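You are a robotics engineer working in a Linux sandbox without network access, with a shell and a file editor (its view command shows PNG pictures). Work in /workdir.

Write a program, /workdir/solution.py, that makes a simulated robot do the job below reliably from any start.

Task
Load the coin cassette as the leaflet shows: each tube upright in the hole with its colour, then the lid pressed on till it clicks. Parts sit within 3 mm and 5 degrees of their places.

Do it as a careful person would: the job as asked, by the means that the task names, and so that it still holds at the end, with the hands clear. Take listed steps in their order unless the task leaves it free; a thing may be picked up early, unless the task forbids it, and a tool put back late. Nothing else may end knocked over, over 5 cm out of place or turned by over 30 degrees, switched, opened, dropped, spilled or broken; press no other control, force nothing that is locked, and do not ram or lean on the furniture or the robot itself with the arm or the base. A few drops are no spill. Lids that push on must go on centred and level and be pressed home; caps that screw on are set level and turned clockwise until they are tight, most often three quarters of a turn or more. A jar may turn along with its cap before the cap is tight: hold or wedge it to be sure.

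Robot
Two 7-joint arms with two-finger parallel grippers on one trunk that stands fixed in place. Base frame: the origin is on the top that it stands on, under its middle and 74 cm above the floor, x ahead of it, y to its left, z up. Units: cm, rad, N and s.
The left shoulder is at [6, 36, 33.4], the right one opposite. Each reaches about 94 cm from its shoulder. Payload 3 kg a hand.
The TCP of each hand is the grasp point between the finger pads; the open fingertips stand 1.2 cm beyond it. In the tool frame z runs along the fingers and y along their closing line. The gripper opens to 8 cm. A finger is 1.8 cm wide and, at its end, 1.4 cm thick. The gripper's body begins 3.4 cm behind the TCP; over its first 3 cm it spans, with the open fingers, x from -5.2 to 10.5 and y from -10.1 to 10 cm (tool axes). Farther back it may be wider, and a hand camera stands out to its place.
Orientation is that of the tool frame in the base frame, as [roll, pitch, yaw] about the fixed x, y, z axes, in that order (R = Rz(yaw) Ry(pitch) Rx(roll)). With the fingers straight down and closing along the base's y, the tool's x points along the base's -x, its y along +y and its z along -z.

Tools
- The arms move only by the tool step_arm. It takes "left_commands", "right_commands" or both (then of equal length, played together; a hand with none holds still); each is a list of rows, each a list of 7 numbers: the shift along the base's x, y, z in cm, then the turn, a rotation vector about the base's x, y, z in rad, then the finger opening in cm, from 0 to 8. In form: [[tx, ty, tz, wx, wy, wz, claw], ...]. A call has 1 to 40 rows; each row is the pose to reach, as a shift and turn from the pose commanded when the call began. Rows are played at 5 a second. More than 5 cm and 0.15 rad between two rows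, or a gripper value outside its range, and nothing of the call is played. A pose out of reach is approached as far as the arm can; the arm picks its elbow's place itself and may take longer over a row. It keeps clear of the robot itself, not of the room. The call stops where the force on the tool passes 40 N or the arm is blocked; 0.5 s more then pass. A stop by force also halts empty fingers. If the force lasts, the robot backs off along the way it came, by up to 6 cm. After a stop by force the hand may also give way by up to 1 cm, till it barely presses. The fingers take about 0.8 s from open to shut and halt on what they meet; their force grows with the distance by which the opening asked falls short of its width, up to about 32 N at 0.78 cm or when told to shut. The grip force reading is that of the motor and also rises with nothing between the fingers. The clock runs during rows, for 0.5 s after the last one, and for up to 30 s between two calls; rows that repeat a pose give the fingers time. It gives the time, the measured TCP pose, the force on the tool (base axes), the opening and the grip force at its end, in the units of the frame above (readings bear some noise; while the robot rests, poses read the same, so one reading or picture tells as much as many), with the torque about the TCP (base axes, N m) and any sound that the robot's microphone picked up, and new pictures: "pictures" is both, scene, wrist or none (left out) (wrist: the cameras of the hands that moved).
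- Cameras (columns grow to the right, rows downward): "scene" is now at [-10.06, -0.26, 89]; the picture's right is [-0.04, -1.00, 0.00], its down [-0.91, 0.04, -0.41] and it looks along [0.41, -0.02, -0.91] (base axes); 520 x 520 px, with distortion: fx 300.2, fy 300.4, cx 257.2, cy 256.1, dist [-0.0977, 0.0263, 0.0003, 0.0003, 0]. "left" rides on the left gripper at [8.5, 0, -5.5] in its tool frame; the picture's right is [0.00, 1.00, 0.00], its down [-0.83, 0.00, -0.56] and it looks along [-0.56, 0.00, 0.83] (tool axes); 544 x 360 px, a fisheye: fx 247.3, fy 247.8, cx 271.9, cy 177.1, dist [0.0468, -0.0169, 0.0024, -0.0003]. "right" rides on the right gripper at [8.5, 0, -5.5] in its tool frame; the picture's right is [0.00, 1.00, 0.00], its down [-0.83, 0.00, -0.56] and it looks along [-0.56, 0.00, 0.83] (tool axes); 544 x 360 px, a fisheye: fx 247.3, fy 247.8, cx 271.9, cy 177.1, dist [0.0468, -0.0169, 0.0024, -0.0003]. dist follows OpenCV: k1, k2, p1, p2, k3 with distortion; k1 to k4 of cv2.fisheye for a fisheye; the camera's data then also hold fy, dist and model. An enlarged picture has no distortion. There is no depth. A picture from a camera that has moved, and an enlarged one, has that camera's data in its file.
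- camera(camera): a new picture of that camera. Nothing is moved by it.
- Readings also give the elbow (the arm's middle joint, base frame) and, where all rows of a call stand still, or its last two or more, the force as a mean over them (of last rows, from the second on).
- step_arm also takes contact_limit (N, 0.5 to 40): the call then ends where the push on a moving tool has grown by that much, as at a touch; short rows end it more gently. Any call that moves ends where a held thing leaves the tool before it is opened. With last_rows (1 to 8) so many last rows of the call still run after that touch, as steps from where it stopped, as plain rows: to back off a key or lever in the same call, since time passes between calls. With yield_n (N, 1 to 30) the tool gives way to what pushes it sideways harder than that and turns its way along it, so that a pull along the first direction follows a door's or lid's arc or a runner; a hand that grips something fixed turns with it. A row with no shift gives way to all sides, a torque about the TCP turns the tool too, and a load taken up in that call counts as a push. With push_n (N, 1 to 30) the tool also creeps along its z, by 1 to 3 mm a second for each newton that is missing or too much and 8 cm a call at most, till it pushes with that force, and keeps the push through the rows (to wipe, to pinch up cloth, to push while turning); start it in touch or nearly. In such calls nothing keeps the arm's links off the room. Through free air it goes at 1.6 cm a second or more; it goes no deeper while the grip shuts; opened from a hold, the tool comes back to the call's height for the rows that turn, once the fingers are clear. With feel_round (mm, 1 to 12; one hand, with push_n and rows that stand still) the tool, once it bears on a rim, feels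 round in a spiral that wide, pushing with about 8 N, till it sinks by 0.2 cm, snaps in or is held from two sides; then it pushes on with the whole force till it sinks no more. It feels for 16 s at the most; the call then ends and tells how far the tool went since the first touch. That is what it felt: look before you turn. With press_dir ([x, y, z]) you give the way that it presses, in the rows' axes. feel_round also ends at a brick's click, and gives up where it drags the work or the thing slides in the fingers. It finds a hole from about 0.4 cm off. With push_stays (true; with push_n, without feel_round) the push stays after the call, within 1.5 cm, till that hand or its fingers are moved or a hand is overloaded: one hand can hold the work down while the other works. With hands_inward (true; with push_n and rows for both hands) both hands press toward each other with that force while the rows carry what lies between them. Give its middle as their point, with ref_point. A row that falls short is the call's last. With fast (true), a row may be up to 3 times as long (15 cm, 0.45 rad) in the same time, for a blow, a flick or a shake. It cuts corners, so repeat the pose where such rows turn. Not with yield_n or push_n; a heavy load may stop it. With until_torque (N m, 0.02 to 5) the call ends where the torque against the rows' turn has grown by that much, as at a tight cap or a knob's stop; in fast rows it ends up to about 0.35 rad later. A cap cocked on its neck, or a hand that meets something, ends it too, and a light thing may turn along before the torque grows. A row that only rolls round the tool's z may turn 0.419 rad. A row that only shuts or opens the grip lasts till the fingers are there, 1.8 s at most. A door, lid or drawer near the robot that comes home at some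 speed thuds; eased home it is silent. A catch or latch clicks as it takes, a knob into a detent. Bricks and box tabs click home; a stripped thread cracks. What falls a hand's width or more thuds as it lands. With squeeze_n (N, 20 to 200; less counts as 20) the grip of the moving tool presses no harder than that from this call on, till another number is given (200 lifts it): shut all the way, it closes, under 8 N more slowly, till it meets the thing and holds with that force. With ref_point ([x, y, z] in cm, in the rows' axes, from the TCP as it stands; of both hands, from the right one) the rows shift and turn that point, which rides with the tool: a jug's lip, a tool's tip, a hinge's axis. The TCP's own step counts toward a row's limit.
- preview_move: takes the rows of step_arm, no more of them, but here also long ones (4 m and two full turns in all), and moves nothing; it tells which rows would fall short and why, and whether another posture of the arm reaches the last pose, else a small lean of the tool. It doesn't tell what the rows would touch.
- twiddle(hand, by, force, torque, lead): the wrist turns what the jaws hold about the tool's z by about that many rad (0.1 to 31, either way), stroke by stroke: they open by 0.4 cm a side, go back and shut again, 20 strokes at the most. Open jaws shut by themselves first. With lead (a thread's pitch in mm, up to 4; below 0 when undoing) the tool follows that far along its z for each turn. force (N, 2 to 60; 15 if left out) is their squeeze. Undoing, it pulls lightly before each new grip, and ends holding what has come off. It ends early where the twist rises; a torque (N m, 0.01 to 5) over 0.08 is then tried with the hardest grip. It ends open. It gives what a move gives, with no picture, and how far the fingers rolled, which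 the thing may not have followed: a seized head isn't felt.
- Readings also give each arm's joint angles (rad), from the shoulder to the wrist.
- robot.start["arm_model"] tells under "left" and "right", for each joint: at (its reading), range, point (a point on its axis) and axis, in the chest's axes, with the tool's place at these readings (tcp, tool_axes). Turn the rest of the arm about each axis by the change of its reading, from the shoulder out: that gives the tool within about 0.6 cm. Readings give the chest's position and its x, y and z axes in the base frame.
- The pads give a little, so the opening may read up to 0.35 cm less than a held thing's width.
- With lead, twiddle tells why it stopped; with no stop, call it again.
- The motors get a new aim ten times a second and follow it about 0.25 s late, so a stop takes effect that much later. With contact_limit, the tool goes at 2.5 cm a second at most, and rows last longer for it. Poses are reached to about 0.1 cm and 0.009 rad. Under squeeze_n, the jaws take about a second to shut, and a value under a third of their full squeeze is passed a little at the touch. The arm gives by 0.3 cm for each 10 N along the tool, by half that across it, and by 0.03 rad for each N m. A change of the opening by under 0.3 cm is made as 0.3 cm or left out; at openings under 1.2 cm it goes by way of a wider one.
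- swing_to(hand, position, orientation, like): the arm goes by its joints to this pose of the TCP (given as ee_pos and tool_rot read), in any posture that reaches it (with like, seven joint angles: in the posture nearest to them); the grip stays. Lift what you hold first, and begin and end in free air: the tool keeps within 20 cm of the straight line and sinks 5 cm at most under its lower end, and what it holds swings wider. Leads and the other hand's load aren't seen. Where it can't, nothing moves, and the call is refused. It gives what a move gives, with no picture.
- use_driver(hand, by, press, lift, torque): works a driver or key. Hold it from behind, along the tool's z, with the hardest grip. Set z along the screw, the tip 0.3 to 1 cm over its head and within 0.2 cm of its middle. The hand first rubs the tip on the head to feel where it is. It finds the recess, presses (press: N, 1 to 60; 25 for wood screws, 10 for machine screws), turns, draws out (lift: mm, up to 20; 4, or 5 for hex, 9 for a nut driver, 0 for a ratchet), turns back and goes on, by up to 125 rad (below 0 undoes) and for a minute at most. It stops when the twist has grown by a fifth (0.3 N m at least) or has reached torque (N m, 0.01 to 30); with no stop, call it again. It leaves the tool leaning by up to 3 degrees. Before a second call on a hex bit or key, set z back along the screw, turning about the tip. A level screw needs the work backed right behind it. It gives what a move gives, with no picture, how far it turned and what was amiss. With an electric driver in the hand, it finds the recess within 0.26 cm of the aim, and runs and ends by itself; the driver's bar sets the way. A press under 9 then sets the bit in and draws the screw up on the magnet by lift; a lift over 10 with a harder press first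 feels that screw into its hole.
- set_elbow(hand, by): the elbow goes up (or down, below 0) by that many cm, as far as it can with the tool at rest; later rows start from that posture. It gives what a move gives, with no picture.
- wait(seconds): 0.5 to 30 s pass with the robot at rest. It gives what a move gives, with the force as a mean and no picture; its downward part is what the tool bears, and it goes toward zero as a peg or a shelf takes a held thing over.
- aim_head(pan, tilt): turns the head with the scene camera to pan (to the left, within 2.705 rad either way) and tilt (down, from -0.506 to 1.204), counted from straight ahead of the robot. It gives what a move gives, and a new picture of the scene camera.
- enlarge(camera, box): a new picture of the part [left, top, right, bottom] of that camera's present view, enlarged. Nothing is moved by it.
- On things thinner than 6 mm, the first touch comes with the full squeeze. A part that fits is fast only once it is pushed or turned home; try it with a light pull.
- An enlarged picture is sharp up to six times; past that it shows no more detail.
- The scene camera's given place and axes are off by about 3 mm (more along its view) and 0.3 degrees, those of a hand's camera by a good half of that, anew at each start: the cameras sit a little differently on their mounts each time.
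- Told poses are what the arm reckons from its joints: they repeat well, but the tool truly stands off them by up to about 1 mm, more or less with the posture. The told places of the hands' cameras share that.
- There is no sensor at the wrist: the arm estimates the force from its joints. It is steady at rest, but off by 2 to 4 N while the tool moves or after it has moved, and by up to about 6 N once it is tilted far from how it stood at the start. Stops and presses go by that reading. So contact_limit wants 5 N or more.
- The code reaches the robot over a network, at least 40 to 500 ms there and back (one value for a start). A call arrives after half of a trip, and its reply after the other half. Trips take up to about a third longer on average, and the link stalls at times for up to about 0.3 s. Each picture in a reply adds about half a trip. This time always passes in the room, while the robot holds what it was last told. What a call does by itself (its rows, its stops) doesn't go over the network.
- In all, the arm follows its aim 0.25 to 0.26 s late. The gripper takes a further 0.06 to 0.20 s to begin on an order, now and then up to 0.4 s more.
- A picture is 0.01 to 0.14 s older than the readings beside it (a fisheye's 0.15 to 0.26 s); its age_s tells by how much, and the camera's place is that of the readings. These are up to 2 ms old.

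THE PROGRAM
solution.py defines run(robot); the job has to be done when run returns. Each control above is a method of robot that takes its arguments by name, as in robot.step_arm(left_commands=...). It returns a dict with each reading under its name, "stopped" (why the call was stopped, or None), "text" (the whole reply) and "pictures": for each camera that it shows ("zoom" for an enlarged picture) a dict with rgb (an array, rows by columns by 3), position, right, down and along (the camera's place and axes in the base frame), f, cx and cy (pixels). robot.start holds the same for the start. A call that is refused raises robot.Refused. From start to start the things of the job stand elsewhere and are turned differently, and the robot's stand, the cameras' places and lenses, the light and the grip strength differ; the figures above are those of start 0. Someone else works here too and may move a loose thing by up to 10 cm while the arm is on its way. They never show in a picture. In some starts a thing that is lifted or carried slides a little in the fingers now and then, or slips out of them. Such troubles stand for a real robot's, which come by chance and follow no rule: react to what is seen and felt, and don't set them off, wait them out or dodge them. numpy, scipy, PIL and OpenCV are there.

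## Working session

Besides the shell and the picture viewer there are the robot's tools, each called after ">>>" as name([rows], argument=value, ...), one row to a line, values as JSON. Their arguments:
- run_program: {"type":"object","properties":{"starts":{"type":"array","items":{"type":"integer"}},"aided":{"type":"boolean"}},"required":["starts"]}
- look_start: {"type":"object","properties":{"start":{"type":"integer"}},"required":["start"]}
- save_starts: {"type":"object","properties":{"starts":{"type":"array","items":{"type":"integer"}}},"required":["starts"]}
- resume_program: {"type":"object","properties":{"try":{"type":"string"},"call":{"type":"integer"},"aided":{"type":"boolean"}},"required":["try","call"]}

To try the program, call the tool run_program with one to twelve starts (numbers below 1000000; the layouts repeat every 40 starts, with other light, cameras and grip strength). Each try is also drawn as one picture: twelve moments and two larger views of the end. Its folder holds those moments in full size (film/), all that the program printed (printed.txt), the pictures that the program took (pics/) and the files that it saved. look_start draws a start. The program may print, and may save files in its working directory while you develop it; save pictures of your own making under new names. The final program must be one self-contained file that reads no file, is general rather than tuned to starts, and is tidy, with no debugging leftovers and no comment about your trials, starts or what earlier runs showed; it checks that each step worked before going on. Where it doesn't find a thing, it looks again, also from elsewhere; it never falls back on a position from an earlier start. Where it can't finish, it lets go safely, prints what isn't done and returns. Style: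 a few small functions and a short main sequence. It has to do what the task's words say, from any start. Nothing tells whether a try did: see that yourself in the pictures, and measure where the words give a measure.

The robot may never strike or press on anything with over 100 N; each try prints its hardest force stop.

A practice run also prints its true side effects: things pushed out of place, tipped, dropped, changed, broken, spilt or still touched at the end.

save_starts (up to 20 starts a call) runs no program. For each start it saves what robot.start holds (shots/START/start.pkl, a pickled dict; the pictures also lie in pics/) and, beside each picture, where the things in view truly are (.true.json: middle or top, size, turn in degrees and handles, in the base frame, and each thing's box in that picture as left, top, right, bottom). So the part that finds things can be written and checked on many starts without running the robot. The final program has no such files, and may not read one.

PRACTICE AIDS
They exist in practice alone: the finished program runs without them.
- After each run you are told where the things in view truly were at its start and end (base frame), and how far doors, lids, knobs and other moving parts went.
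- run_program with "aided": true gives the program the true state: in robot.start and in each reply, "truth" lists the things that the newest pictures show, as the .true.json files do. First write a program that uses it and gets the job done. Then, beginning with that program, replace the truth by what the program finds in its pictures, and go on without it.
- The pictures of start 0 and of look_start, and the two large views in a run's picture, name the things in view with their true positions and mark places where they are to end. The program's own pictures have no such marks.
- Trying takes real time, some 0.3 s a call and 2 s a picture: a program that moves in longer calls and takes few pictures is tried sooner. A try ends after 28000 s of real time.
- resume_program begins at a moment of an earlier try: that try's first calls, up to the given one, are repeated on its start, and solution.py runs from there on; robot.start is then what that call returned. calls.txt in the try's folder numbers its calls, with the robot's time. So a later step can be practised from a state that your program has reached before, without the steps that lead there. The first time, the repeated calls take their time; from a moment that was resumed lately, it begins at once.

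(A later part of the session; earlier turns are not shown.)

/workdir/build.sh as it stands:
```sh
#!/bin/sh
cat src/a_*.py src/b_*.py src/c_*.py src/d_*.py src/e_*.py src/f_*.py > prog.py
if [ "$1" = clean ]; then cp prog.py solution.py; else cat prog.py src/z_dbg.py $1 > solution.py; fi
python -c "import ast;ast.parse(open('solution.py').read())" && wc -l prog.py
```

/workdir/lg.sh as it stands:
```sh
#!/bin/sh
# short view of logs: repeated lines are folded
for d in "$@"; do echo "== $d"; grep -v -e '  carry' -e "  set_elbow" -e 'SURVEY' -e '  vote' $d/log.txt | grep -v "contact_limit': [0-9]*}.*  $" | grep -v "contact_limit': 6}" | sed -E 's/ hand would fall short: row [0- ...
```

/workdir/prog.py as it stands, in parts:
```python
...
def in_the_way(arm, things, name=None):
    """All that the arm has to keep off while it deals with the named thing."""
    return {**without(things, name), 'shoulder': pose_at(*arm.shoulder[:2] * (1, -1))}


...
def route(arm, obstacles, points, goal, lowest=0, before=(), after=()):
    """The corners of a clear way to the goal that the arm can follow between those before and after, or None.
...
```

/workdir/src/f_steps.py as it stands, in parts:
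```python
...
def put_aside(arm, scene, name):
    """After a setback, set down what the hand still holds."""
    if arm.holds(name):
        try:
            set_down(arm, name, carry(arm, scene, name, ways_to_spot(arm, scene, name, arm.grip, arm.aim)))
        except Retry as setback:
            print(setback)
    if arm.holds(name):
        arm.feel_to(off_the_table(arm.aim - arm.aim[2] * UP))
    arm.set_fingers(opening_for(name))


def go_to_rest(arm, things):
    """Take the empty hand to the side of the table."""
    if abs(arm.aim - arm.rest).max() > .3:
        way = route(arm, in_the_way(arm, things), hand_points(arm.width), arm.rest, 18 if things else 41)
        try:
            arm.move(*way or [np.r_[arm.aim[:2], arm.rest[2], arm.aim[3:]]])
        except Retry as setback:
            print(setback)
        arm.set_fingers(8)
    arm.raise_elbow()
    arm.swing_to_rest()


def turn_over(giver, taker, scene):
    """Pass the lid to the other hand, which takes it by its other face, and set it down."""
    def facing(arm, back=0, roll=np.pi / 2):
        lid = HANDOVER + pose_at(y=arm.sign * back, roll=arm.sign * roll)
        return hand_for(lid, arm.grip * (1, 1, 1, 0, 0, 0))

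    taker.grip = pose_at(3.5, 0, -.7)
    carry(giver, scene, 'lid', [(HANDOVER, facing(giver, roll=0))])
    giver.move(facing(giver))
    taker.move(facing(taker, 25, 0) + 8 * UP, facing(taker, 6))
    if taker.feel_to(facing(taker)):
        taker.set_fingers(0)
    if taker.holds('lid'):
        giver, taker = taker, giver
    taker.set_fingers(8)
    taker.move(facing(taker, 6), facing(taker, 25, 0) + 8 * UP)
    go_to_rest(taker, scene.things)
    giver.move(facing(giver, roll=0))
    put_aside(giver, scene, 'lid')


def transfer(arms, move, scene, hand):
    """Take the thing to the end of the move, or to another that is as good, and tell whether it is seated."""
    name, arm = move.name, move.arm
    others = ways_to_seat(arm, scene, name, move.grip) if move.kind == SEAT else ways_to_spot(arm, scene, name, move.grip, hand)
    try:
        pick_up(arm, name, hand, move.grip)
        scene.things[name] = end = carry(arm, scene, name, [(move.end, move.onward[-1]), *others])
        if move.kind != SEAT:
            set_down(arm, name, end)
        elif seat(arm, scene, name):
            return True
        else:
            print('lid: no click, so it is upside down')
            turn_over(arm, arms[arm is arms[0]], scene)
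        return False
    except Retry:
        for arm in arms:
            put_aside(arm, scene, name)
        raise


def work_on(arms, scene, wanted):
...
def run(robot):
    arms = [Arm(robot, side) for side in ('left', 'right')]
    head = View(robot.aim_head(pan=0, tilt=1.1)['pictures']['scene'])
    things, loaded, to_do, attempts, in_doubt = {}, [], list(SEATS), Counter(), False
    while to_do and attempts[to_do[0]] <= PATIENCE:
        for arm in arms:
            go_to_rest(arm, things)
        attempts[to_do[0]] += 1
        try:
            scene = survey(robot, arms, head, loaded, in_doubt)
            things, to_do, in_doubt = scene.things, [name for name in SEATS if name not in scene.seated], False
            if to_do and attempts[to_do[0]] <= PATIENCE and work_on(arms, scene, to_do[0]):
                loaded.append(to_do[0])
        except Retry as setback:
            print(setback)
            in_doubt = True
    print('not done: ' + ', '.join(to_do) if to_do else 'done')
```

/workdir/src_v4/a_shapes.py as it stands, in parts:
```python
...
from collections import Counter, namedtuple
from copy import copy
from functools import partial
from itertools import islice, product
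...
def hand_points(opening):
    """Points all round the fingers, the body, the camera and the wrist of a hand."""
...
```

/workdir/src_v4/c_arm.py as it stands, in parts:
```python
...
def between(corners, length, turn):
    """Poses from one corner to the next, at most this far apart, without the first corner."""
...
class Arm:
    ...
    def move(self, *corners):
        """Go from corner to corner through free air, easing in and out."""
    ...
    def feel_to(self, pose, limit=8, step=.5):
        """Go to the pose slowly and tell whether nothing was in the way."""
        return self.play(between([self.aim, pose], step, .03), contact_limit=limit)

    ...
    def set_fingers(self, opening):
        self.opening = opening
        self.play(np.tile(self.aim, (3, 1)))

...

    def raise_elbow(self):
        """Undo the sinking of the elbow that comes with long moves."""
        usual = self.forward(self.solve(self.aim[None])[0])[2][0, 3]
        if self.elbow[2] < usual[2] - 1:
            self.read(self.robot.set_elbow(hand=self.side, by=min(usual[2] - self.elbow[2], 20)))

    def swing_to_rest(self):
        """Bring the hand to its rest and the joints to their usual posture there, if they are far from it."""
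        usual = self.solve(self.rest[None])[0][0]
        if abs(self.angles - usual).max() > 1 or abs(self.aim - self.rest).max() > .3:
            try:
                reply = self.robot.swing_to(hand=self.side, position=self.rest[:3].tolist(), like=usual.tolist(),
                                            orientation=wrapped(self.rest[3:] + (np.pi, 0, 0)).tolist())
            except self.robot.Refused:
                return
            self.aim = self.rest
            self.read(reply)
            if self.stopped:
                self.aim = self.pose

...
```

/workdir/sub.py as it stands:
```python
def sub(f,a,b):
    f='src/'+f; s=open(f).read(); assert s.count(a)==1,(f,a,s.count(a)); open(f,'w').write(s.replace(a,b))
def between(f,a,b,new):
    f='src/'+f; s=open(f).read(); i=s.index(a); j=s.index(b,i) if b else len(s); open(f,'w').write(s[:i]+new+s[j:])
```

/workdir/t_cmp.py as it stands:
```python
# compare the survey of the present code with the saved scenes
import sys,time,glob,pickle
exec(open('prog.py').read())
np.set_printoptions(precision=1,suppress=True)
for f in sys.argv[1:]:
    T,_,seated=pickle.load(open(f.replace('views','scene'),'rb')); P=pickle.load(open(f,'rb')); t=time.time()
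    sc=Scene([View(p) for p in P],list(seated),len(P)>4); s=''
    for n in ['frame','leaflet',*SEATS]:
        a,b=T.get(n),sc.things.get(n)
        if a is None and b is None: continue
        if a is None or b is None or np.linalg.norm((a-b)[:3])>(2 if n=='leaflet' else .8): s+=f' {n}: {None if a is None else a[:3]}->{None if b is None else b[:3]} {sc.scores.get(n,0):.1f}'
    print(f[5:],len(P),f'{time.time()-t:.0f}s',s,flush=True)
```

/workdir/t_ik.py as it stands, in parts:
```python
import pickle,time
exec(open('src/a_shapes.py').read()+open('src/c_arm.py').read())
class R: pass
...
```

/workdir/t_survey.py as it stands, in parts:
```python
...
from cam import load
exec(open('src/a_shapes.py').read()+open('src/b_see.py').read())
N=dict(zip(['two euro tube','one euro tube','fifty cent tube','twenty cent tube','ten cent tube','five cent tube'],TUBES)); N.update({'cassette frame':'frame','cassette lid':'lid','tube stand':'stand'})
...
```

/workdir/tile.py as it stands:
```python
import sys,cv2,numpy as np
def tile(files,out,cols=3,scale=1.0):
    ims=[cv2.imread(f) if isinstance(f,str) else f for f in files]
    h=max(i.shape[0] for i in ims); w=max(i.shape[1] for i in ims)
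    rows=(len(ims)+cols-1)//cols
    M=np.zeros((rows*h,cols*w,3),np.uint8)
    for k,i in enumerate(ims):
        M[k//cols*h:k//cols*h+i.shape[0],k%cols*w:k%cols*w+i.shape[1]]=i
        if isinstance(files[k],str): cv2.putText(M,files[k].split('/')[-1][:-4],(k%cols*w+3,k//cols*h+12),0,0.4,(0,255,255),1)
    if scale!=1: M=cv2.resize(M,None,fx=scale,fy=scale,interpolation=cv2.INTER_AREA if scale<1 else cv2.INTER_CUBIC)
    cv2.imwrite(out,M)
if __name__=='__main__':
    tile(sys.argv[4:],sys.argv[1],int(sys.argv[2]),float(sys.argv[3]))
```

```bash
cd /workdir && cat > /tmp/e.py <<'E'
from sub import *
between('f_steps.py','def go_to_rest','def turn_over','''def go_to_rest(arm, things):
    """Take the empty hand to the side of the table: by a high way, a low one, or else straight up and by its joints."""
    for lowest in (18, 0) if things else [41]:
        if not arm.is_at_rest():
            with suppress(Retry):
                arm.move(*route(arm, in_the_way(arm, things), hand_points(arm.width), arm.rest, lowest) or ())
    if not arm.is_at_rest():
        arm.feel_to(np.r_[arm.aim[:2], arm.rest[2], arm.aim[3:]], 15)
    if arm.opening < 8:
        arm.set_fingers(8)
    arm.raise_elbow()
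    arm.swing_to_rest()


''')
sub('a_shapes.py',"from copy import copy\n","from contextlib import suppress\nfrom copy import copy\n")
sub('c_arm.py',"""    def raise_elbow(self):""","""    def is_at_rest(self):
        return abs(self.aim - self.rest).max() < .3

    def raise_elbow(self):""")
sub('c_arm.py',"or abs(self.aim - self.rest).max() > .3:","or not self.is_at_rest():")
E
PYTHONPATH=. python /tmp/e.py && sleep 400; cat /tmp/c1.txt /tmp/c2.txt | awk 'NF>3' | cut -c1-250; wc -l /tmp/c?.txt
```

```text
026_start8/views_778.pkl 8 34s  frame: [52.1 -3.   0. ]->[35. -9.  0.] 7.2 leaflet: [ 47.7 -17.6   0. ]->[ 47.9 -10.3   0. ] 8.6 purple: [ 51.7 -12.5   6.5]->[37.8  0.   6.4] inf yellow: [36.7 -3.5  5.2]->[36.8 -3.6  6.4] inf green: [36.  -5.6  5.2]-
  20 /tmp/c1.txt
  19 /tmp/c2.txt
  39 total
```

```bash
cd /workdir && cat > /tmp/e.py <<'E'
from sub import *
sub('f_steps.py',"""        for arm in arms:
            go_to_rest(arm, things)
        attempts[to_do[0]] += 1
        try:
""","""        attempts[to_do[0]] += 1
        try:
            for arm in arms:
                go_to_rest(arm, things)
""")
sub('f_steps.py',"""        except Retry as setback:
            print(setback)
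            in_doubt = True""","""        except (Retry, robot.Refused) as setback:
            print(setback)
            in_doubt = True""")
sub('f_steps.py',"""    except Retry:
        for arm in arms:""","""    except (Retry, arm.robot.Refused):
        for arm in arms:""")
E
PYTHONPATH=. python /tmp/e.py && ./build.sh; sleep 560; cat /tmp/c1.txt /tmp/c2.txt | awk 'NF>3' | cut -c1-250; wc -l /tmp/c?.txt
```

```text
1186 prog.py
026_start7/views_1088.pkl 4 19s  frame: [51.9 -3.5  0. ]->[ 24.5 -16.9   0. ] 3.2 purple: [ 51.1 -13.    6.5]->[ 33.9 -18.4   6.5] inf yellow: [51.2 -9.2  6.5]->[ 30.1 -17.9   6.5] inf green: [51.4 -5.4  6.5]->[ 26.4 -17.5   6.5] inf orange: [51.6 -1
026_start7/views_507.pkl 4 19s  frame: [51.7 -7.   0. ]->[ 23.6 -16.8   0. ] 3.0 purple: [ 50.9 -16.5   6.5]->[ 33.  -18.3   6.4] inf yellow: [ 29.7 -15.9   5.2]->[ 29.2 -17.8   6.4] inf green: [ 25.7 -15.5   5.2]->[ 25.5 -17.4   6.4] inf orange: [ 2
026_start8/views_778.pkl 8 34s  frame: [52.1 -3.   0. ]->[35. -9.  0.] 7.2 leaflet: [ 47.7 -17.6   0. ]->[ 47.9 -10.3   0. ] 8.6 purple: [ 51.7 -12.5   6.5]->[37.8  0.   6.4] inf yellow: [36.7 -3.5  5.2]->[36.8 -3.6  6.4] inf green: [36.  -5.6  5.2]-
  39 /tmp/c1.txt
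  40 /tmp/c2.txt
  79 total
```

>>> run_program(starts=[41,42,43,49,51,52])

```text
start 41: the program ran to its end; ended at 606 s after 343 calls; force stops 0; side effects: none; picture: runs/027_start41/film.png
truly, at the start (base frame, cm): cassette frame middle [39.9, -8.9, 6.4], turned -102.0 degrees; two euro tube middle [47.8, -28.0, 5.3], turned -10.0 degrees; one euro tube middle [34.2, 9.3, 5.3], turned 70.0 degrees; fifty cent tube middle [41.7, -43.2, 5.3], turned -6.0 degrees; twenty cent tube middle [23.7, 0.0, 6.0], turned -45.0 degrees; ten cent tube middle [30.9, -33.4, 6.0], turned -101.0 degrees; five cent tube middle [22.3, 4.6, 6.0], turned -56.0 degrees; cassette lid middle [16.3, -20.8, 0.8], turned -169.0 degrees; leaflet middle [61.8, -12.3, 13.3], turned -88.0 degrees; tube stand middle [30.7, -38.2, 1.4], turned -92.0 degrees
truly, at the end (base frame, cm): cassette frame middle [39.9, -8.9, 6.4], turned -102.0 degrees; two euro tube middle [42.2, 0.2, 6.5], turned 68.0 degrees; one euro tube middle [41.4, -3.4, 6.5], turned -17.0 degrees; fifty cent tube middle [40.6, -7.2, 6.5], turned 58.0 degrees; twenty cent tube middle [39.8, -10.9, 6.5], turned 108.0 degrees; ten cent tube middle [39.1, -14.6, 6.5], turned 172.0 degrees; five cent tube middle [38.3, -18.3, 6.5], turned 172.0 degrees; cassette lid middle [40.3, -9.0, 12.7], turned 78.0 degrees
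done

start 42: the program ran to its end; ended at 617 s after 292 calls; force stops 0; side effects: none; picture: runs/027_start42/film.png
truly, at the start (base frame, cm): cassette frame middle [37.3, 2.4, 6.4], turned -83.0 degrees; two euro tube middle [51.7, -30.9, 5.3], turned -78.0 degrees; one euro tube middle [22.9, 8.7, 5.3], turned -49.0 degrees; fifty cent tube middle [43.3, -17.0, 5.3], turned -174.0 degrees; twenty cent tube middle [39.7, 24.2, 6.0], turned -46.0 degrees; ten cent tube middle [35.4, -19.8, 6.0], turned -109.0 degrees; five cent tube middle [38.4, 28.9, 6.0], turned -57.0 degrees; cassette lid middle [17.5, -11.9, 0.8], turned -95.0 degrees; leaflet middle [59.4, -0.2, 13.3], turned -87.0 degrees; tube stand middle [38.4, 28.9, 1.4], turned -74.0 degrees; tube stand middle [34.6, -24.5, 1.4], turned -100.0 degrees
truly, at the end (base frame, cm): cassette frame middle [37.3, 2.4, 6.4], turned -83.0 degrees; two euro tube middle [36.5, 11.8, 6.5], turned -11.0 degrees; one euro tube middle [37.0, 8.1, 6.5], turned 168.0 degrees; fifty cent tube middle [37.5, 4.3, 6.5], turned 163.0 degrees; twenty cent tube middle [37.9, 0.5, 6.5], turned -53.0 degrees; ten cent tube middle [38.4, -3.3, 6.5], turned 137.0 degrees; five cent tube middle [38.9, -7.1, 6.5], turned -155.0 degrees; cassette lid middle [37.7, 2.4, 12.7], turned -83.0 degrees
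done

start 43: the program ran to its end; ended at 762 s after 496 calls; force stops 0; side effects: none; picture: runs/027_start43/film.png
truly, at the start (base frame, cm): cassette frame middle [34.0, -6.8, 6.4], turned -102.0 degrees; two euro tube middle [23.6, -37.9, 5.3], turned 164.0 degrees; one euro tube middle [20.2, 13.1, 5.3], turned -174.0 degrees; fifty cent tube middle [28.4, -49.1, 5.3], turned -142.0 degrees; twenty cent tube middle [30.6, 14.9, 6.0], turned -64.0 degrees; ten cent tube middle [37.7, -31.1, 6.0], turned -128.0 degrees; five cent tube middle [30.7, 19.7, 6.0], turned -75.0 degrees; cassette lid middle [21.1, -19.7, 0.8], turned -84.0 degrees; leaflet middle [58.9, 7.1, 13.3], turned -84.0 degrees; tube stand middle [30.7, 19.7, 1.4], turned -92.0 degrees
truly, at the end (base frame, cm): cassette frame middle [34.0, -6.8, 6.4], turned -102.0 degrees; two euro tube middle [36.4, 2.4, 6.5], turned -136.0 degrees; one euro tube middle [35.6, -1.3, 6.5], turned 84.0 degrees; fifty cent tube middle [34.8, -5.0, 6.5], turned -4.0 degrees; twenty cent tube middle [34.0, -8.7, 6.5], turned -75.0 degrees; ten cent tube middle [33.1, -12.4, 6.5], turned -20.0 degrees; five cent tube middle [32.3, -16.1, 6.5], turned 154.0 degrees; cassette lid middle [34.4, -6.9, 12.7], turned -102.0 degrees
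stopped in row 5 (right hand): the held thing left the tool; the commanded pose is now the measured one
done

start 49: the program ran to its end; ended at 682 s after 389 calls; force stops 0; side effects: none; picture: runs/027_start49/film.png
truly, at the start (base frame, cm): cassette frame middle [40.9, -0.9, 6.4], turned -94.0 degrees; two euro tube middle [17.8, -27.9, 5.3], turned -166.0 degrees; one euro tube middle [24.7, 30.7, 5.3], turned -176.0 degrees; fifty cent tube middle [26.0, -23.8, 5.3], turned 61.0 degrees; twenty cent tube middle [36.6, 20.9, 6.0], turned -96.0 degrees; ten cent tube middle [43.5, -23.1, 6.0], turned -122.0 degrees; five cent tube middle [39.3, 24.8, 6.0], turned -107.0 degrees; cassette lid middle [18.2, 2.8, 0.8], turned -46.0 degrees; leaflet middle [61.3, -8.8, 13.3], turned -88.0 degrees; tube stand middle [39.3, 24.8, 1.4], turned -124.0 degrees; tube stand middle [41.6, -27.6, 1.4], turned -113.0 degrees
truly, at the end (base frame, cm): cassette frame middle [40.9, -0.9, 6.4], turned -94.0 degrees; two euro tube middle [41.9, 8.6, 6.5], turned 144.0 degrees; one euro tube middle [41.6, 4.8, 6.5], turned -120.0 degrees; fifty cent tube middle [41.4, 1.0, 6.5], turned 164.0 degrees; twenty cent tube middle [41.1, -2.8, 6.5], turned -85.0 degrees; ten cent tube middle [40.8, -6.6, 6.5], turned -156.0 degrees; five cent tube middle [40.5, -10.4, 6.5], turned 99.0 degrees; cassette lid middle [41.3, -0.9, 12.7], turned -94.0 degrees
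done

start 51: the program ran to its end; ended at 503 s after 295 calls; force stops 0; side effects: none; picture: runs/027_start51/film.png
truly, at the start (base frame, cm): cassette frame middle [41.2, 0.2, 6.4], turned -100.0 degrees; two euro tube middle [28.9, -14.5, 5.3], turned 96.0 degrees; one euro tube middle [27.8, 17.9, 5.3], turned 168.0 degrees; fifty cent tube middle [48.1, -22.1, 5.3], turned -92.0 degrees; twenty cent tube middle [36.1, 25.4, 6.0], turned -65.0 degrees; ten cent tube middle [38.1, -26.0, 6.0], turned -85.0 degrees; five cent tube middle [36.4, 30.2, 6.0], turned -76.0 degrees; cassette lid middle [19.0, -17.3, 0.8], turned -95.0 degrees; leaflet middle [62.1, -1.3, 13.3], turned -93.0 degrees; tube stand middle [36.4, 30.2, 1.4], turned -93.0 degrees; tube stand middle [39.3, -30.7, 1.4], turned -76.0 degrees
truly, at the end (base frame, cm): cassette frame middle [41.2, 0.2, 6.4], turned -100.0 degrees; two euro tube middle [43.2, 9.4, 6.5], turned -3.0 degrees; one euro tube middle [42.6, 5.7, 6.5], turned -157.0 degrees; fifty cent tube middle [41.9, 1.9, 6.5], turned -12.0 degrees; twenty cent tube middle [41.2, -1.8, 6.5], turned -75.0 degrees; ten cent tube middle [40.6, -5.5, 6.5], turned -171.0 degrees; five cent tube middle [40.0, -9.3, 6.5], turned -132.0 degrees; cassette lid middle [41.6, 0.1, 12.7], turned -100.0 degrees
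done

start 52: the program ran to its end; ended at 705 s after 420 calls; force stops 0; side effects: none; picture: runs/027_start52/film.png
truly, at the start (base frame, cm): cassette frame middle [37.3, 10.2, 6.4], turned -85.0 degrees; two euro tube middle [28.4, -4.3, 5.3], turned 6.0 degrees; one euro tube middle [19.3, 23.8, 5.3], turned -35.0 degrees; fifty cent tube middle [47.6, -16.4, 5.3], turned 24.0 degrees; twenty cent tube middle [40.4, 34.9, 6.0], turned -54.0 degrees; ten cent tube middle [34.2, -16.3, 6.0], turned -70.0 degrees; five cent tube middle [39.7, 39.7, 6.0], turned -65.0 degrees; cassette lid middle [14.4, 4.7, 0.8], turned -102.0 degrees; leaflet middle [55.7, 8.3, 13.3], turned -89.0 degrees; tube stand middle [39.7, 39.7, 1.4], turned -82.0 degrees
truly, at the end (base frame, cm): cassette frame middle [37.3, 10.2, 6.4], turned -85.0 degrees; two euro tube middle [36.8, 19.7, 6.5], turned -94.0 degrees; one euro tube middle [37.1, 15.9, 6.5], turned -60.0 degrees; fifty cent tube middle [37.5, 12.1, 6.5], turned 75.0 degrees; twenty cent tube middle [37.9, 8.3, 6.5], turned 116.0 degrees; ten cent tube middle [38.2, 4.5, 6.5], turned 71.0 degrees; five cent tube middle [38.5, 0.7, 6.5], turned 120.0 degrees; cassette lid middle [37.7, 10.2, 12.7], turned -85.0 degrees
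done
```

View /workdir/runs/027_start41/film.png

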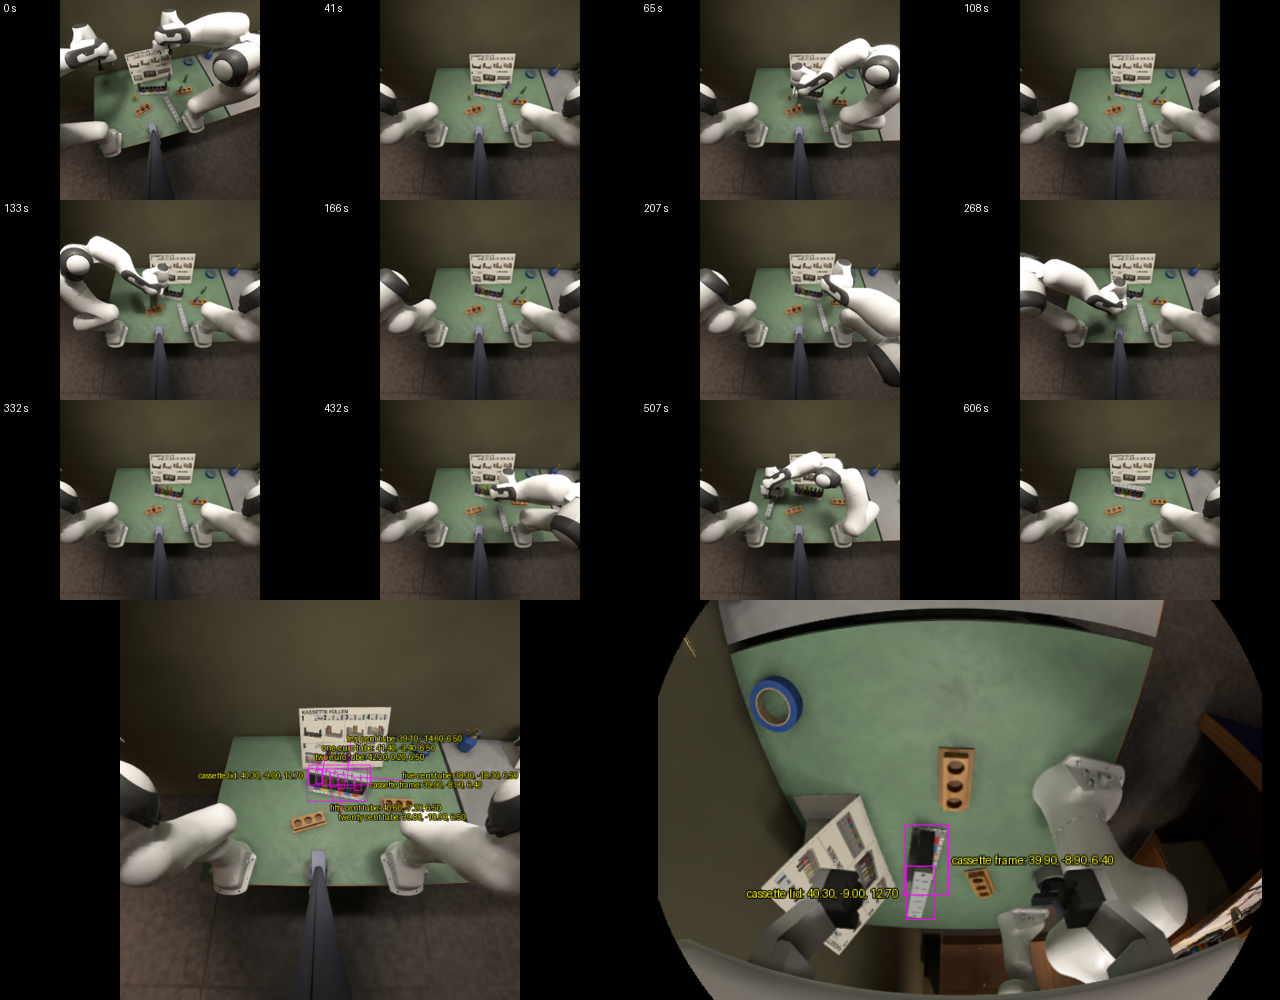

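```bash
cd /workdir && cat /tmp/c1.txt /tmp/c2.txt | awk 'NF>3' | cut -c1-150; wc -l /tmp/c?.txt; for d in runs/027_*; do W=170 ./lg.sh $d | grep -v -e PLAN -e swing_to -e preview -e ' more'; done
```

```text
026_start7/views_1088.pkl 4 19s  frame: [51.9 -3.5  0. ]->[ 24.5 -16.9   0. ] 3.2 purple: [ 51.1 -13.    6.5]->[ 33.9 -18.4   6.5] inf yellow: [51.2 -
026_start7/views_507.pkl 4 19s  frame: [51.7 -7.   0. ]->[ 23.6 -16.8   0. ] 3.0 purple: [ 50.9 -16.5   6.5]->[ 33.  -18.3   6.4] inf yellow: [ 29.7 -
026_start7/views_521.pkl 8 111s  frame: [51.5 -7.   0. ]->[ 23.5 -17.1   0. ] 5.9 purple: [ 50.8 -16.4   6.4]->[ 32.9 -18.5   6.4] inf yellow: [ 29.3 
026_start7/views_535.pkl 8 131s  frame: [51.6 -7.1  0. ]->[ 23.6 -17.1   0. ] 6.0 purple: [ 50.8 -16.6   6.5]->[ 33.  -18.5   6.5] inf yellow: [ 29.3 
026_start7/views_723.pkl 4 15s  frame: [51.9 -5.4  0. ]->[ 23.6 -16.8   0. ] 3.0 purple: [ 33.2 -16.4   5.2]->[ 33.  -18.2   6.5] inf yellow: [ 29.7 -
026_start7/views_783.pkl 4 33s  frame: [51.9 -3.6  0. ]->[ 23.6 -16.8   0. ] 3.0 purple: [ 51.1 -13.    6.5]->[ 33.  -18.    6.5] inf yellow: [51.3 -9
026_start7/views_797.pkl 8 31s  frame: [ 51.3 -13.3   0. ]->[ 23.6 -17.1   0. ] 5.9 purple: [ 33.4 -16.8   5.2]->[ 33.  -18.5   6.4] inf yellow: [ 29.
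026_start7/views_852.pkl 4 14s  frame: [51.9 -5.4  0. ]->[ 23.5 -16.8   0. ] 3.0 purple: [ 51.2 -14.8   6.5]->[ 32.9 -18.2   6.5] inf yellow: [ 29.6 -
026_start7/views_866.pkl 8 33s  frame: [51.6 -6.3  0. ]->[ 23.6 -17.1   0. ] 5.9 purple: [ 33.3 -16.8   5.2]->[ 33.  -18.5   6.5] inf yellow: [ 29.4 -
026_start7/views_918.pkl 4 16s  frame: [51.9 -5.4  0. ]->[ 23.5 -16.8   0. ] 3.1 purple: [ 33.2 -16.4   5.2]->[ 33.  -18.2   6.5] inf yellow: [ 29.5 -
026_start7/views_980.pkl 4 16s  frame: [51.9 -5.4  0. ]->[ 23.6 -16.8   0. ] 3.0 purple: [ 33.2 -16.4   5.2]->[ 33.  -18.2   6.5] inf yellow: [ 29.7 -
026_start7/views_994.pkl 8 30s  frame: [51.7 -6.3  0. ]->[ 23.5 -17.1   0. ] 5.8 purple: [ 50.8 -15.8   6.5]->[ 32.9 -18.5   6.4] inf yellow: [ 29.3 -
026_start8/views_778.pkl 8 34s  frame: [52.1 -3.   0. ]->[35. -9.  0.] 7.2 leaflet: [ 47.7 -17.6   0. ]->[ 47.9 -10.3   0. ] 8.6 purple: [ 51.7 -12.5 
  56 /tmp/c1.txt
  48 /tmp/c2.txt
 104 total
== runs/027_start41
[328] fit lid [0.0, 0.0, -0.7, 0.0, 0.0, 0.0] -> [-0.003, -0.017, -0.683, 0.001, 0.003, 0.002] q [0.62, 0.7, 0.69] col 0.36
[332] step right {'contact_limit': 8} [40.33, -9.13, 13.55] F [0.9, 0.1, -0.5] w 4.14 the force on the tool changed by as much as was asked; the 
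[333] step right {'contact_limit': 22} [40.29, -9.09, 13.44] F [-1.7, 3.9, -3.7] w 4.14 the force on the tool changed by as much as was asked; the snap
[343] END
== runs/027_start42
[282] step left {'contact_limit': 30} [37.73, 2.29, 13.1] F [2.7, 0.8, 1.2] w 4.17 the force on the tool changed by as much as was asked; the snap
[292] END
== runs/027_start43
[45] step right {} [23.12, -37.87, 18.56] F [-2.1, -0.9, 0.7] w 0.0 the held thing left the tool
[45] RETRY the held thing left the tool
[385] fit frame [33.885, -7.09, 0.0, 0.0, 0.0, 4.496] -> [34.084, -7.091, -0.264, 0.0, 0.003, 4.496] q [0.51, 0.52] col 0.43
[480] fit lid [0.0, 0.0, -0.7, 0.0, 0.0, 0.0] -> [0.081, 0.21, -1.488, -0.0, 0.01, -0.002] q [0.35, 0.35, 0.41] col 0.53
[484] step right {'contact_limit': 8} [34.3, -6.99, 15.16] F [0.1, -0.7, 0.1] w 4.11 the force on the tool changed by as much as was asked; the 
[485] step right {'push_n': 10, 'press_dir': [0, 0, -1], 'feel_round': 3} [34.36, -6.88, 14.24] F [-0.9, 0.8, 6.6] w 4.12 
[486] step right {'contact_limit': 22} [34.36, -6.85, 14.09] F [3.8, 3.6, -0.3] w 4.12 the force on the tool changed by as much as was asked; the snap
[496] END
== runs/027_start49
[122] fit yellow [24.632, 31.021, 5.25, 0.0, 0.0, 3.927] -> [24.941, 30.777, 5.404, 0.0, 0.0, 3.927] q [0.68, 0.55] col 0.04
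[374] fit lid [0.0, 0.0, -0.7, 0.0, 0.0, 0.0] -> [0.088, 0.008, -1.062, -0.0, 0.001, 0.0] q [0.47, 0.59, 0.48] col 0.44
[378] step right {'contact_limit': 8} [41.3, -0.93, 14.26] F [-0.9, -1.8, -1.5] w 4.16 the force on the tool changed by as much as was asked; the 
[379] step right {'push_n': 10, 'press_dir': [0, 0, -1], 'feel_round': 3} [41.29, -1.01, 13.5] F [0.8, -0.9, 0.8] w 4.16 it sank and bears again, or is held from two side
[380] step right {'contact_limit': 22} [41.27, -1.03, 13.4] F [0.9, -0.2, -1.1] w 4.16 the force on the tool changed by as much as was asked; the snap
[389] END
== runs/027_start51
[280] fit lid [0.0, 0.0, -0.7, 0.0, 0.0, 0.0] -> [-0.062, 0.098, -0.808, 0.001, 0.014, -0.0] q [0.55, 0.62, 0.45] col 0.34
[285] step left {'contact_limit': 22} [41.58, 0.03, 13.39] F [0.9, 0.1, -1.8] w 4.17 the force on the tool changed by as much as was asked; the snap
[295] END
== runs/027_start52
[101] fit yellow [19.436, 23.102, 5.25, 0.0, 0.0, 1.833] -> [19.165, 23.795, 4.952, 0.0, 0.0, 1.833] q [0.77, 0.42] col 0.39
[405] fit frame [37.195, 9.593, 0.0, 0.0, 0.0, 4.799] -> [37.421, 9.912, -0.081, 0.001, -0.001, 4.796] q [0.55, 0.56] col 1.02
[410] step right {'contact_limit': 8} [37.73, 10.0, 13.48] F [1.4, 2.3, -0.6] w 4.16 the force on the tool changed by as much as was asked; the 
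[411] step right {'contact_limit': 22} [37.71, 9.99, 13.37] F [-1.2, 2.1, -1.9] w 4.16 the force on the tool changed by as much as was asked; the snap
[420] END
```

```bash
cd /workdir && cat ov.py && OMP_NUM_THREADS=1 python ov.py runs/027_start49/fit_122_yellow.pkl runs/027_start52/fit_101_yellow.pkl runs/027_start43/fit_480_lid.pkl runs/027_start49/fit_374_lid.pkl
```

```text
import sys,pickle,glob
from tile import tile
exec(open('prog.py').read())
def overlay(f,pose=None):
    pic,eye,axes,name,p0,doubt,slack,others,p=pickle.load(open(f,'rb')); v=View(pic); v.eye,v.axes=eye,axes
    if pose is not None: p=pose
    im=(255*(pic['rgb']/255.)**.65).astype(np.uint8)[:,:,::-1].copy()
    P=to_base(p,edges(name,to_local(p,v.eye))[:,:3]); sight=P[:,None]+(v.eye-P)[:,None]*np.linspace(.015,.8,60)[:,None]
    for u in v.pixels(P[gap({**others,name:p},sight).min(1)>-.08]):
        if (abs(u)<2000).all(): cv2.circle(im,tuple(int(round(a*16)) for a in u),12,(0,0,255) if name!='red' else (255,255,0),-1,cv2.LINE_AA,4)
    cv2.putText(im,f[5:-4],(3,12),0,.4,(0,255,255)); return im
if __name__=='__main__': tile([overlay(f) for f in sys.argv[1:]],'v/a.png',3)
```

View /workdir/v/a.png

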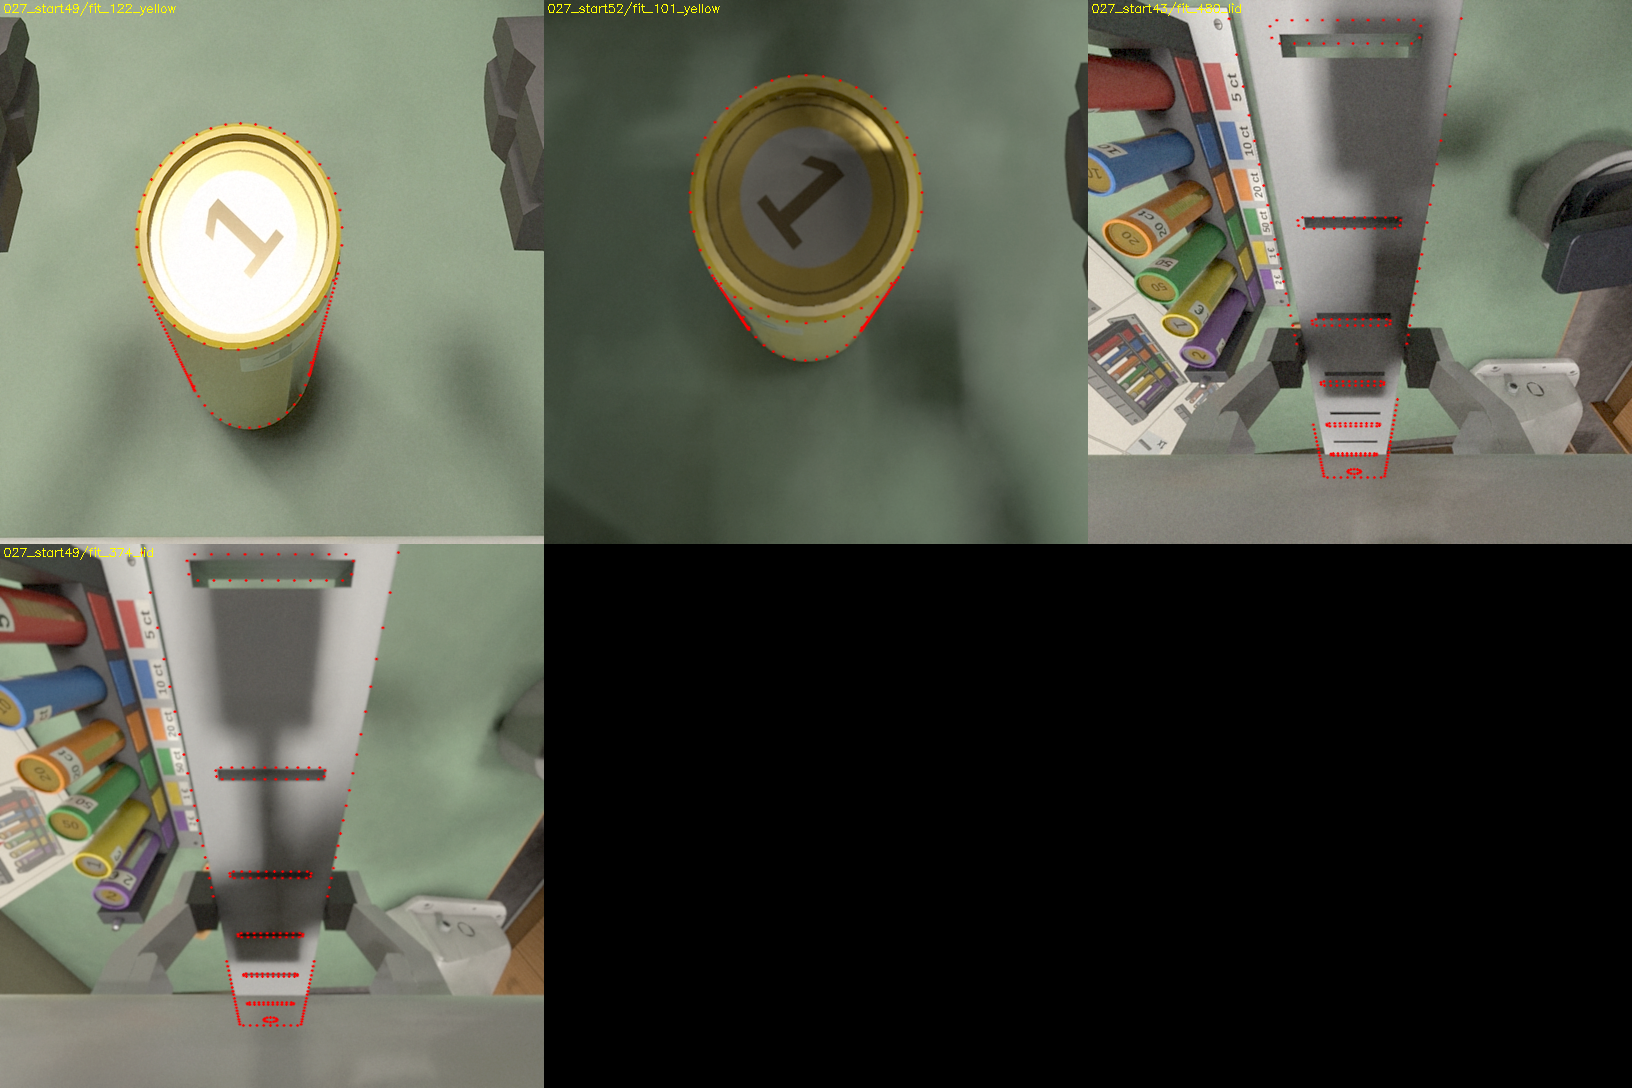

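>>> run_program(starts=[54,55,56,58,59,60])

```text
start 54: the program ran to its end; ended at 620 s after 374 calls; force stops 0; side effects: none; picture: runs/028_start54/film.png
truly, at the start (base frame, cm): cassette frame middle [37.1, 9.6, 6.4], turned -97.0 degrees; two euro tube middle [26.6, -21.3, 1.4], turned 87.0 degrees; one euro tube middle [37.6, 48.5, 5.3], turned -116.0 degrees; fifty cent tube middle [13.0, -2.0, 5.3], turned 46.0 degrees; twenty cent tube middle [34.4, 31.5, 6.0], turned -59.0 degrees; ten cent tube middle [38.8, -12.3, 6.0], turned -103.0 degrees; five cent tube middle [34.1, 36.3, 6.0], turned -70.0 degrees; cassette lid middle [15.3, 15.9, 0.8], turned 33.0 degrees; leaflet middle [62.6, 3.9, 13.3], turned -90.0 degrees; tube stand middle [34.1, 36.3, 1.4], turned -87.0 degrees; tube stand middle [38.5, -17.1, 1.4], turned -94.0 degrees
truly, at the end (base frame, cm): cassette frame middle [37.1, 9.6, 6.4], turned -97.0 degrees; two euro tube middle [38.7, 19.0, 6.5], turned -131.0 degrees; one euro tube middle [38.2, 15.2, 6.5], turned 147.0 degrees; fifty cent tube middle [37.7, 11.5, 6.5], turned 129.0 degrees; twenty cent tube middle [37.3, 7.7, 6.5], turned 144.0 degrees; ten cent tube middle [36.8, 3.9, 6.5], turned -109.0 degrees; five cent tube middle [36.3, 0.1, 6.5], turned 179.0 degrees; cassette lid middle [37.5, 9.6, 12.7], turned 83.0 degrees
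done

start 55: the program ran to its end; ended at 664 s after 381 calls; force stops 0; side effects: none; picture: runs/028_start55/film.png
truly, at the start (base frame, cm): cassette frame middle [38.7, -11.8, 6.4], turned 85.0 degrees; two euro tube middle [43.3, -31.1, 5.3], turned 115.0 degrees; one euro tube middle [17.0, 13.3, 5.3], turned -112.0 degrees; fifty cent tube middle [26.7, -51.4, 5.3], turned -79.0 degrees; twenty cent tube middle [34.5, 14.9, 6.0], turned -96.0 degrees; ten cent tube middle [20.8, -32.0, 6.0], turned -89.0 degrees; five cent tube middle [37.3, 18.9, 6.0], turned -107.0 degrees; cassette lid middle [17.6, -10.3, 0.8], turned 135.0 degrees; tube stand middle [37.3, 18.9, 1.4], turned -124.0 degrees; leaflet middle [60.3, -3.3, 13.3], turned -93.0 degrees
truly, at the end (base frame, cm): cassette frame middle [38.7, -11.8, 6.4], turned 85.0 degrees; two euro tube middle [37.5, -21.2, 6.5], turned 80.0 degrees; one euro tube middle [37.8, -17.4, 6.5], turned 78.0 degrees; fifty cent tube middle [38.1, -13.6, 6.5], turned -38.0 degrees; twenty cent tube middle [38.5, -9.9, 6.5], turned 109.0 degrees; ten cent tube middle [38.8, -6.1, 6.5], turned -94.0 degrees; five cent tube middle [39.2, -2.3, 6.5], turned -38.0 degrees; cassette lid middle [38.3, -11.8, 12.7], turned -95.0 degrees
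done

start 56: the program ran to its end; ended at 729 s after 446 calls; force stops 0; side effects: none; picture: runs/028_start56/film.png
truly, at the start (base frame, cm): cassette frame middle [34.2, -16.7, 6.4], turned -88.0 degrees; one euro tube middle [34.7, 25.0, 5.3], turned 11.0 degrees; fifty cent tube middle [24.8, -21.0, 5.3], turned 34.0 degrees; twenty cent tube middle [36.3, 2.7, 6.0], turned -68.0 degrees; ten cent tube middle [22.2, -33.4, 6.0], turned -111.0 degrees; five cent tube middle [36.9, 7.4, 6.0], turned -79.0 degrees; cassette lid middle [15.8, 1.4, 0.8], turned -93.0 degrees; leaflet middle [57.1, -17.6, 13.3], turned -92.0 degrees; tube stand middle [36.9, 7.4, 1.4], turned -96.0 degrees
truly, at the end (base frame, cm): cassette frame middle [34.2, -16.7, 6.4], turned -88.0 degrees; two euro tube middle [34.3, -7.1, 6.5], turned 58.0 degrees; one euro tube middle [34.4, -11.0, 6.5], turned 88.0 degrees; fifty cent tube middle [34.5, -14.8, 6.5], turned 6.0 degrees; twenty cent tube middle [34.7, -18.5, 6.5], turned -52.0 degrees; ten cent tube middle [34.8, -22.3, 6.5], turned -169.0 degrees; five cent tube middle [35.0, -26.1, 6.5], turned -92.0 degrees; cassette lid middle [34.6, -16.6, 12.7], turned 92.0 degrees
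done

start 58: the program ran to its end; ended at 1254 s after 703 calls; force stops 0; side effects: none; picture: runs/028_start58/film.png
truly, at the start (base frame, cm): cassette frame middle [36.9, -8.8, 6.4], turned 77.0 degrees; two euro tube middle [23.6, -17.4, 5.3], turned 114.0 degrees; one euro tube middle [38.7, 17.7, 5.3], turned -97.0 degrees; fifty cent tube middle [35.0, -50.1, 5.3], turned 37.0 degrees; twenty cent tube middle [28.8, 11.7, 6.0], turned -62.0 degrees; ten cent tube middle [28.8, -32.6, 6.0], turned -129.0 degrees; five cent tube middle [28.8, 16.5, 6.0], turned -73.0 degrees; cassette lid middle [14.1, -3.9, 0.8], turned 90.0 degrees; leaflet middle [58.0, -7.2, 13.3], turned -92.0 degrees
truly, at the end (base frame, cm): cassette frame middle [36.9, -8.8, 6.4], turned 77.0 degrees; two euro tube middle [34.3, -17.9, 6.5], turned -141.0 degrees; one euro tube middle [35.2, -14.2, 6.5], turned -125.0 degrees; fifty cent tube middle [36.1, -10.5, 6.5], turned 15.0 degrees; twenty cent tube middle [37.0, -6.8, 6.5], turned -75.0 degrees; ten cent tube middle [37.8, -3.1, 6.5], turned 38.0 degrees; five cent tube middle [38.7, 0.5, 6.5], turned 125.0 degrees; cassette lid middle [36.5, -8.7, 12.7], turned 77.0 degrees
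stopped in row 13 (left hand): the held thing left the tool; the commanded pose is now the measured one
stopped in row 7 (right hand): the held thing left the tool; the commanded pose is now the measured one
stopped in row 4 (right hand): the held thing left the tool; the commanded pose is now the measured one
stopped in row 7 (right hand): the held thing left the tool; the commanded pose is now the measured one
stopped in row 6 (left hand): the held thing left the tool; the commanded pose is now the measured one
done

start 59: the program ran to its end; ended at 1476 s after 862 calls; force stops 0; side effects: none; picture: runs/028_start59/film.png
truly, at the start (base frame, cm): cassette frame middle [25.6, -7.5, 6.4], turned -89.0 degrees; two euro tube middle [36.6, -12.4, 5.3], turned -97.0 degrees; one euro tube middle [13.9, 11.6, 5.3], turned -38.0 degrees; fifty cent tube middle [14.6, -26.9, 5.3], turned -68.0 degrees; twenty cent tube middle [34.0, 13.9, 6.0], turned -67.0 degrees; ten cent tube middle [32.6, -28.4, 6.0], turned -96.0 degrees; five cent tube middle [34.4, 18.7, 6.0], turned -78.0 degrees; cassette lid middle [15.8, -8.1, 0.8], turned -88.0 degrees; leaflet middle [50.4, -0.8, 13.3], turned -90.0 degrees; tube stand middle [34.4, 18.7, 1.4], turned -95.0 degrees
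truly, at the end (base frame, cm): cassette frame middle [25.6, -7.5, 6.4], turned -89.0 degrees; two euro tube middle [25.8, 2.0, 6.5], turned 171.0 degrees; one euro tube middle [25.9, -1.8, 6.5], turned -127.0 degrees; fifty cent tube middle [14.6, -26.9, 5.3], turned -68.0 degrees; twenty cent tube middle [34.0, 13.9, 6.0], turned -67.0 degrees; ten cent tube middle [32.6, -28.4, 6.0], turned -96.0 degrees; five cent tube middle [34.4, 18.7, 6.0], turned -78.0 degrees; cassette lid middle [15.8, -8.1, 0.8], turned -88.0 degrees
green: no way to reach it
green: no way to reach it
green: no way to reach it
green: no way to reach it
green: no way to reach it
green: no way to reach it
green: no way to reach it
green: no way to reach it
green: no way to reach it
green: no way to reach it
green: no way to reach it
green: no way to reach it
green: no way to reach it
green: no way to reach it
green: no way to reach it
not done: green, orange, blue, red, lid

start 60: the program ran to its end; ended at 700 s after 434 calls; force stops 0; side effects: none; picture: runs/028_start60/film.png
truly, at the start (base frame, cm): cassette frame middle [38.5, -7.2, 6.4], turned -75.0 degrees; two euro tube middle [26.2, -34.2, 5.3], turned 6.0 degrees; one euro tube middle [22.7, 18.2, 5.3], turned -95.0 degrees; fifty cent tube middle [38.5, -48.2, 5.3], turned -116.0 degrees; twenty cent tube middle [42.8, 13.6, 6.0], turned -59.0 degrees; ten cent tube middle [35.1, -27.5, 6.0], turned -85.0 degrees; five cent tube middle [42.6, 18.4, 6.0], turned -70.0 degrees; cassette lid middle [16.7, -4.1, 0.8], turned 101.0 degrees; leaflet middle [60.2, -7.4, 13.3], turned -89.0 degrees; tube stand middle [42.6, 18.4, 1.4], turned -87.0 degrees; tube stand middle [36.2, -32.1, 1.4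], turned -76.0 degrees
truly, at the end (base frame, cm): cassette frame middle [38.5, -7.2, 6.4], turned -75.0 degrees; two euro tube middle [36.4, 2.1, 6.5], turned -24.0 degrees; one euro tube middle [37.3, -1.6, 6.5], turned -141.0 degrees; fifty cent tube middle [38.3, -5.2, 6.5], turned -131.0 degrees; twenty cent tube middle [39.3, -8.9, 6.5], turned -28.0 degrees; ten cent tube middle [40.3, -12.6, 6.5], turned -70.0 degrees; five cent tube middle [41.3, -16.2, 6.5], turned 50.0 degrees; cassette lid middle [38.8, -7.1, 12.7], turned 105.0 degrees
lid: something is in the way of the fingers
done
```

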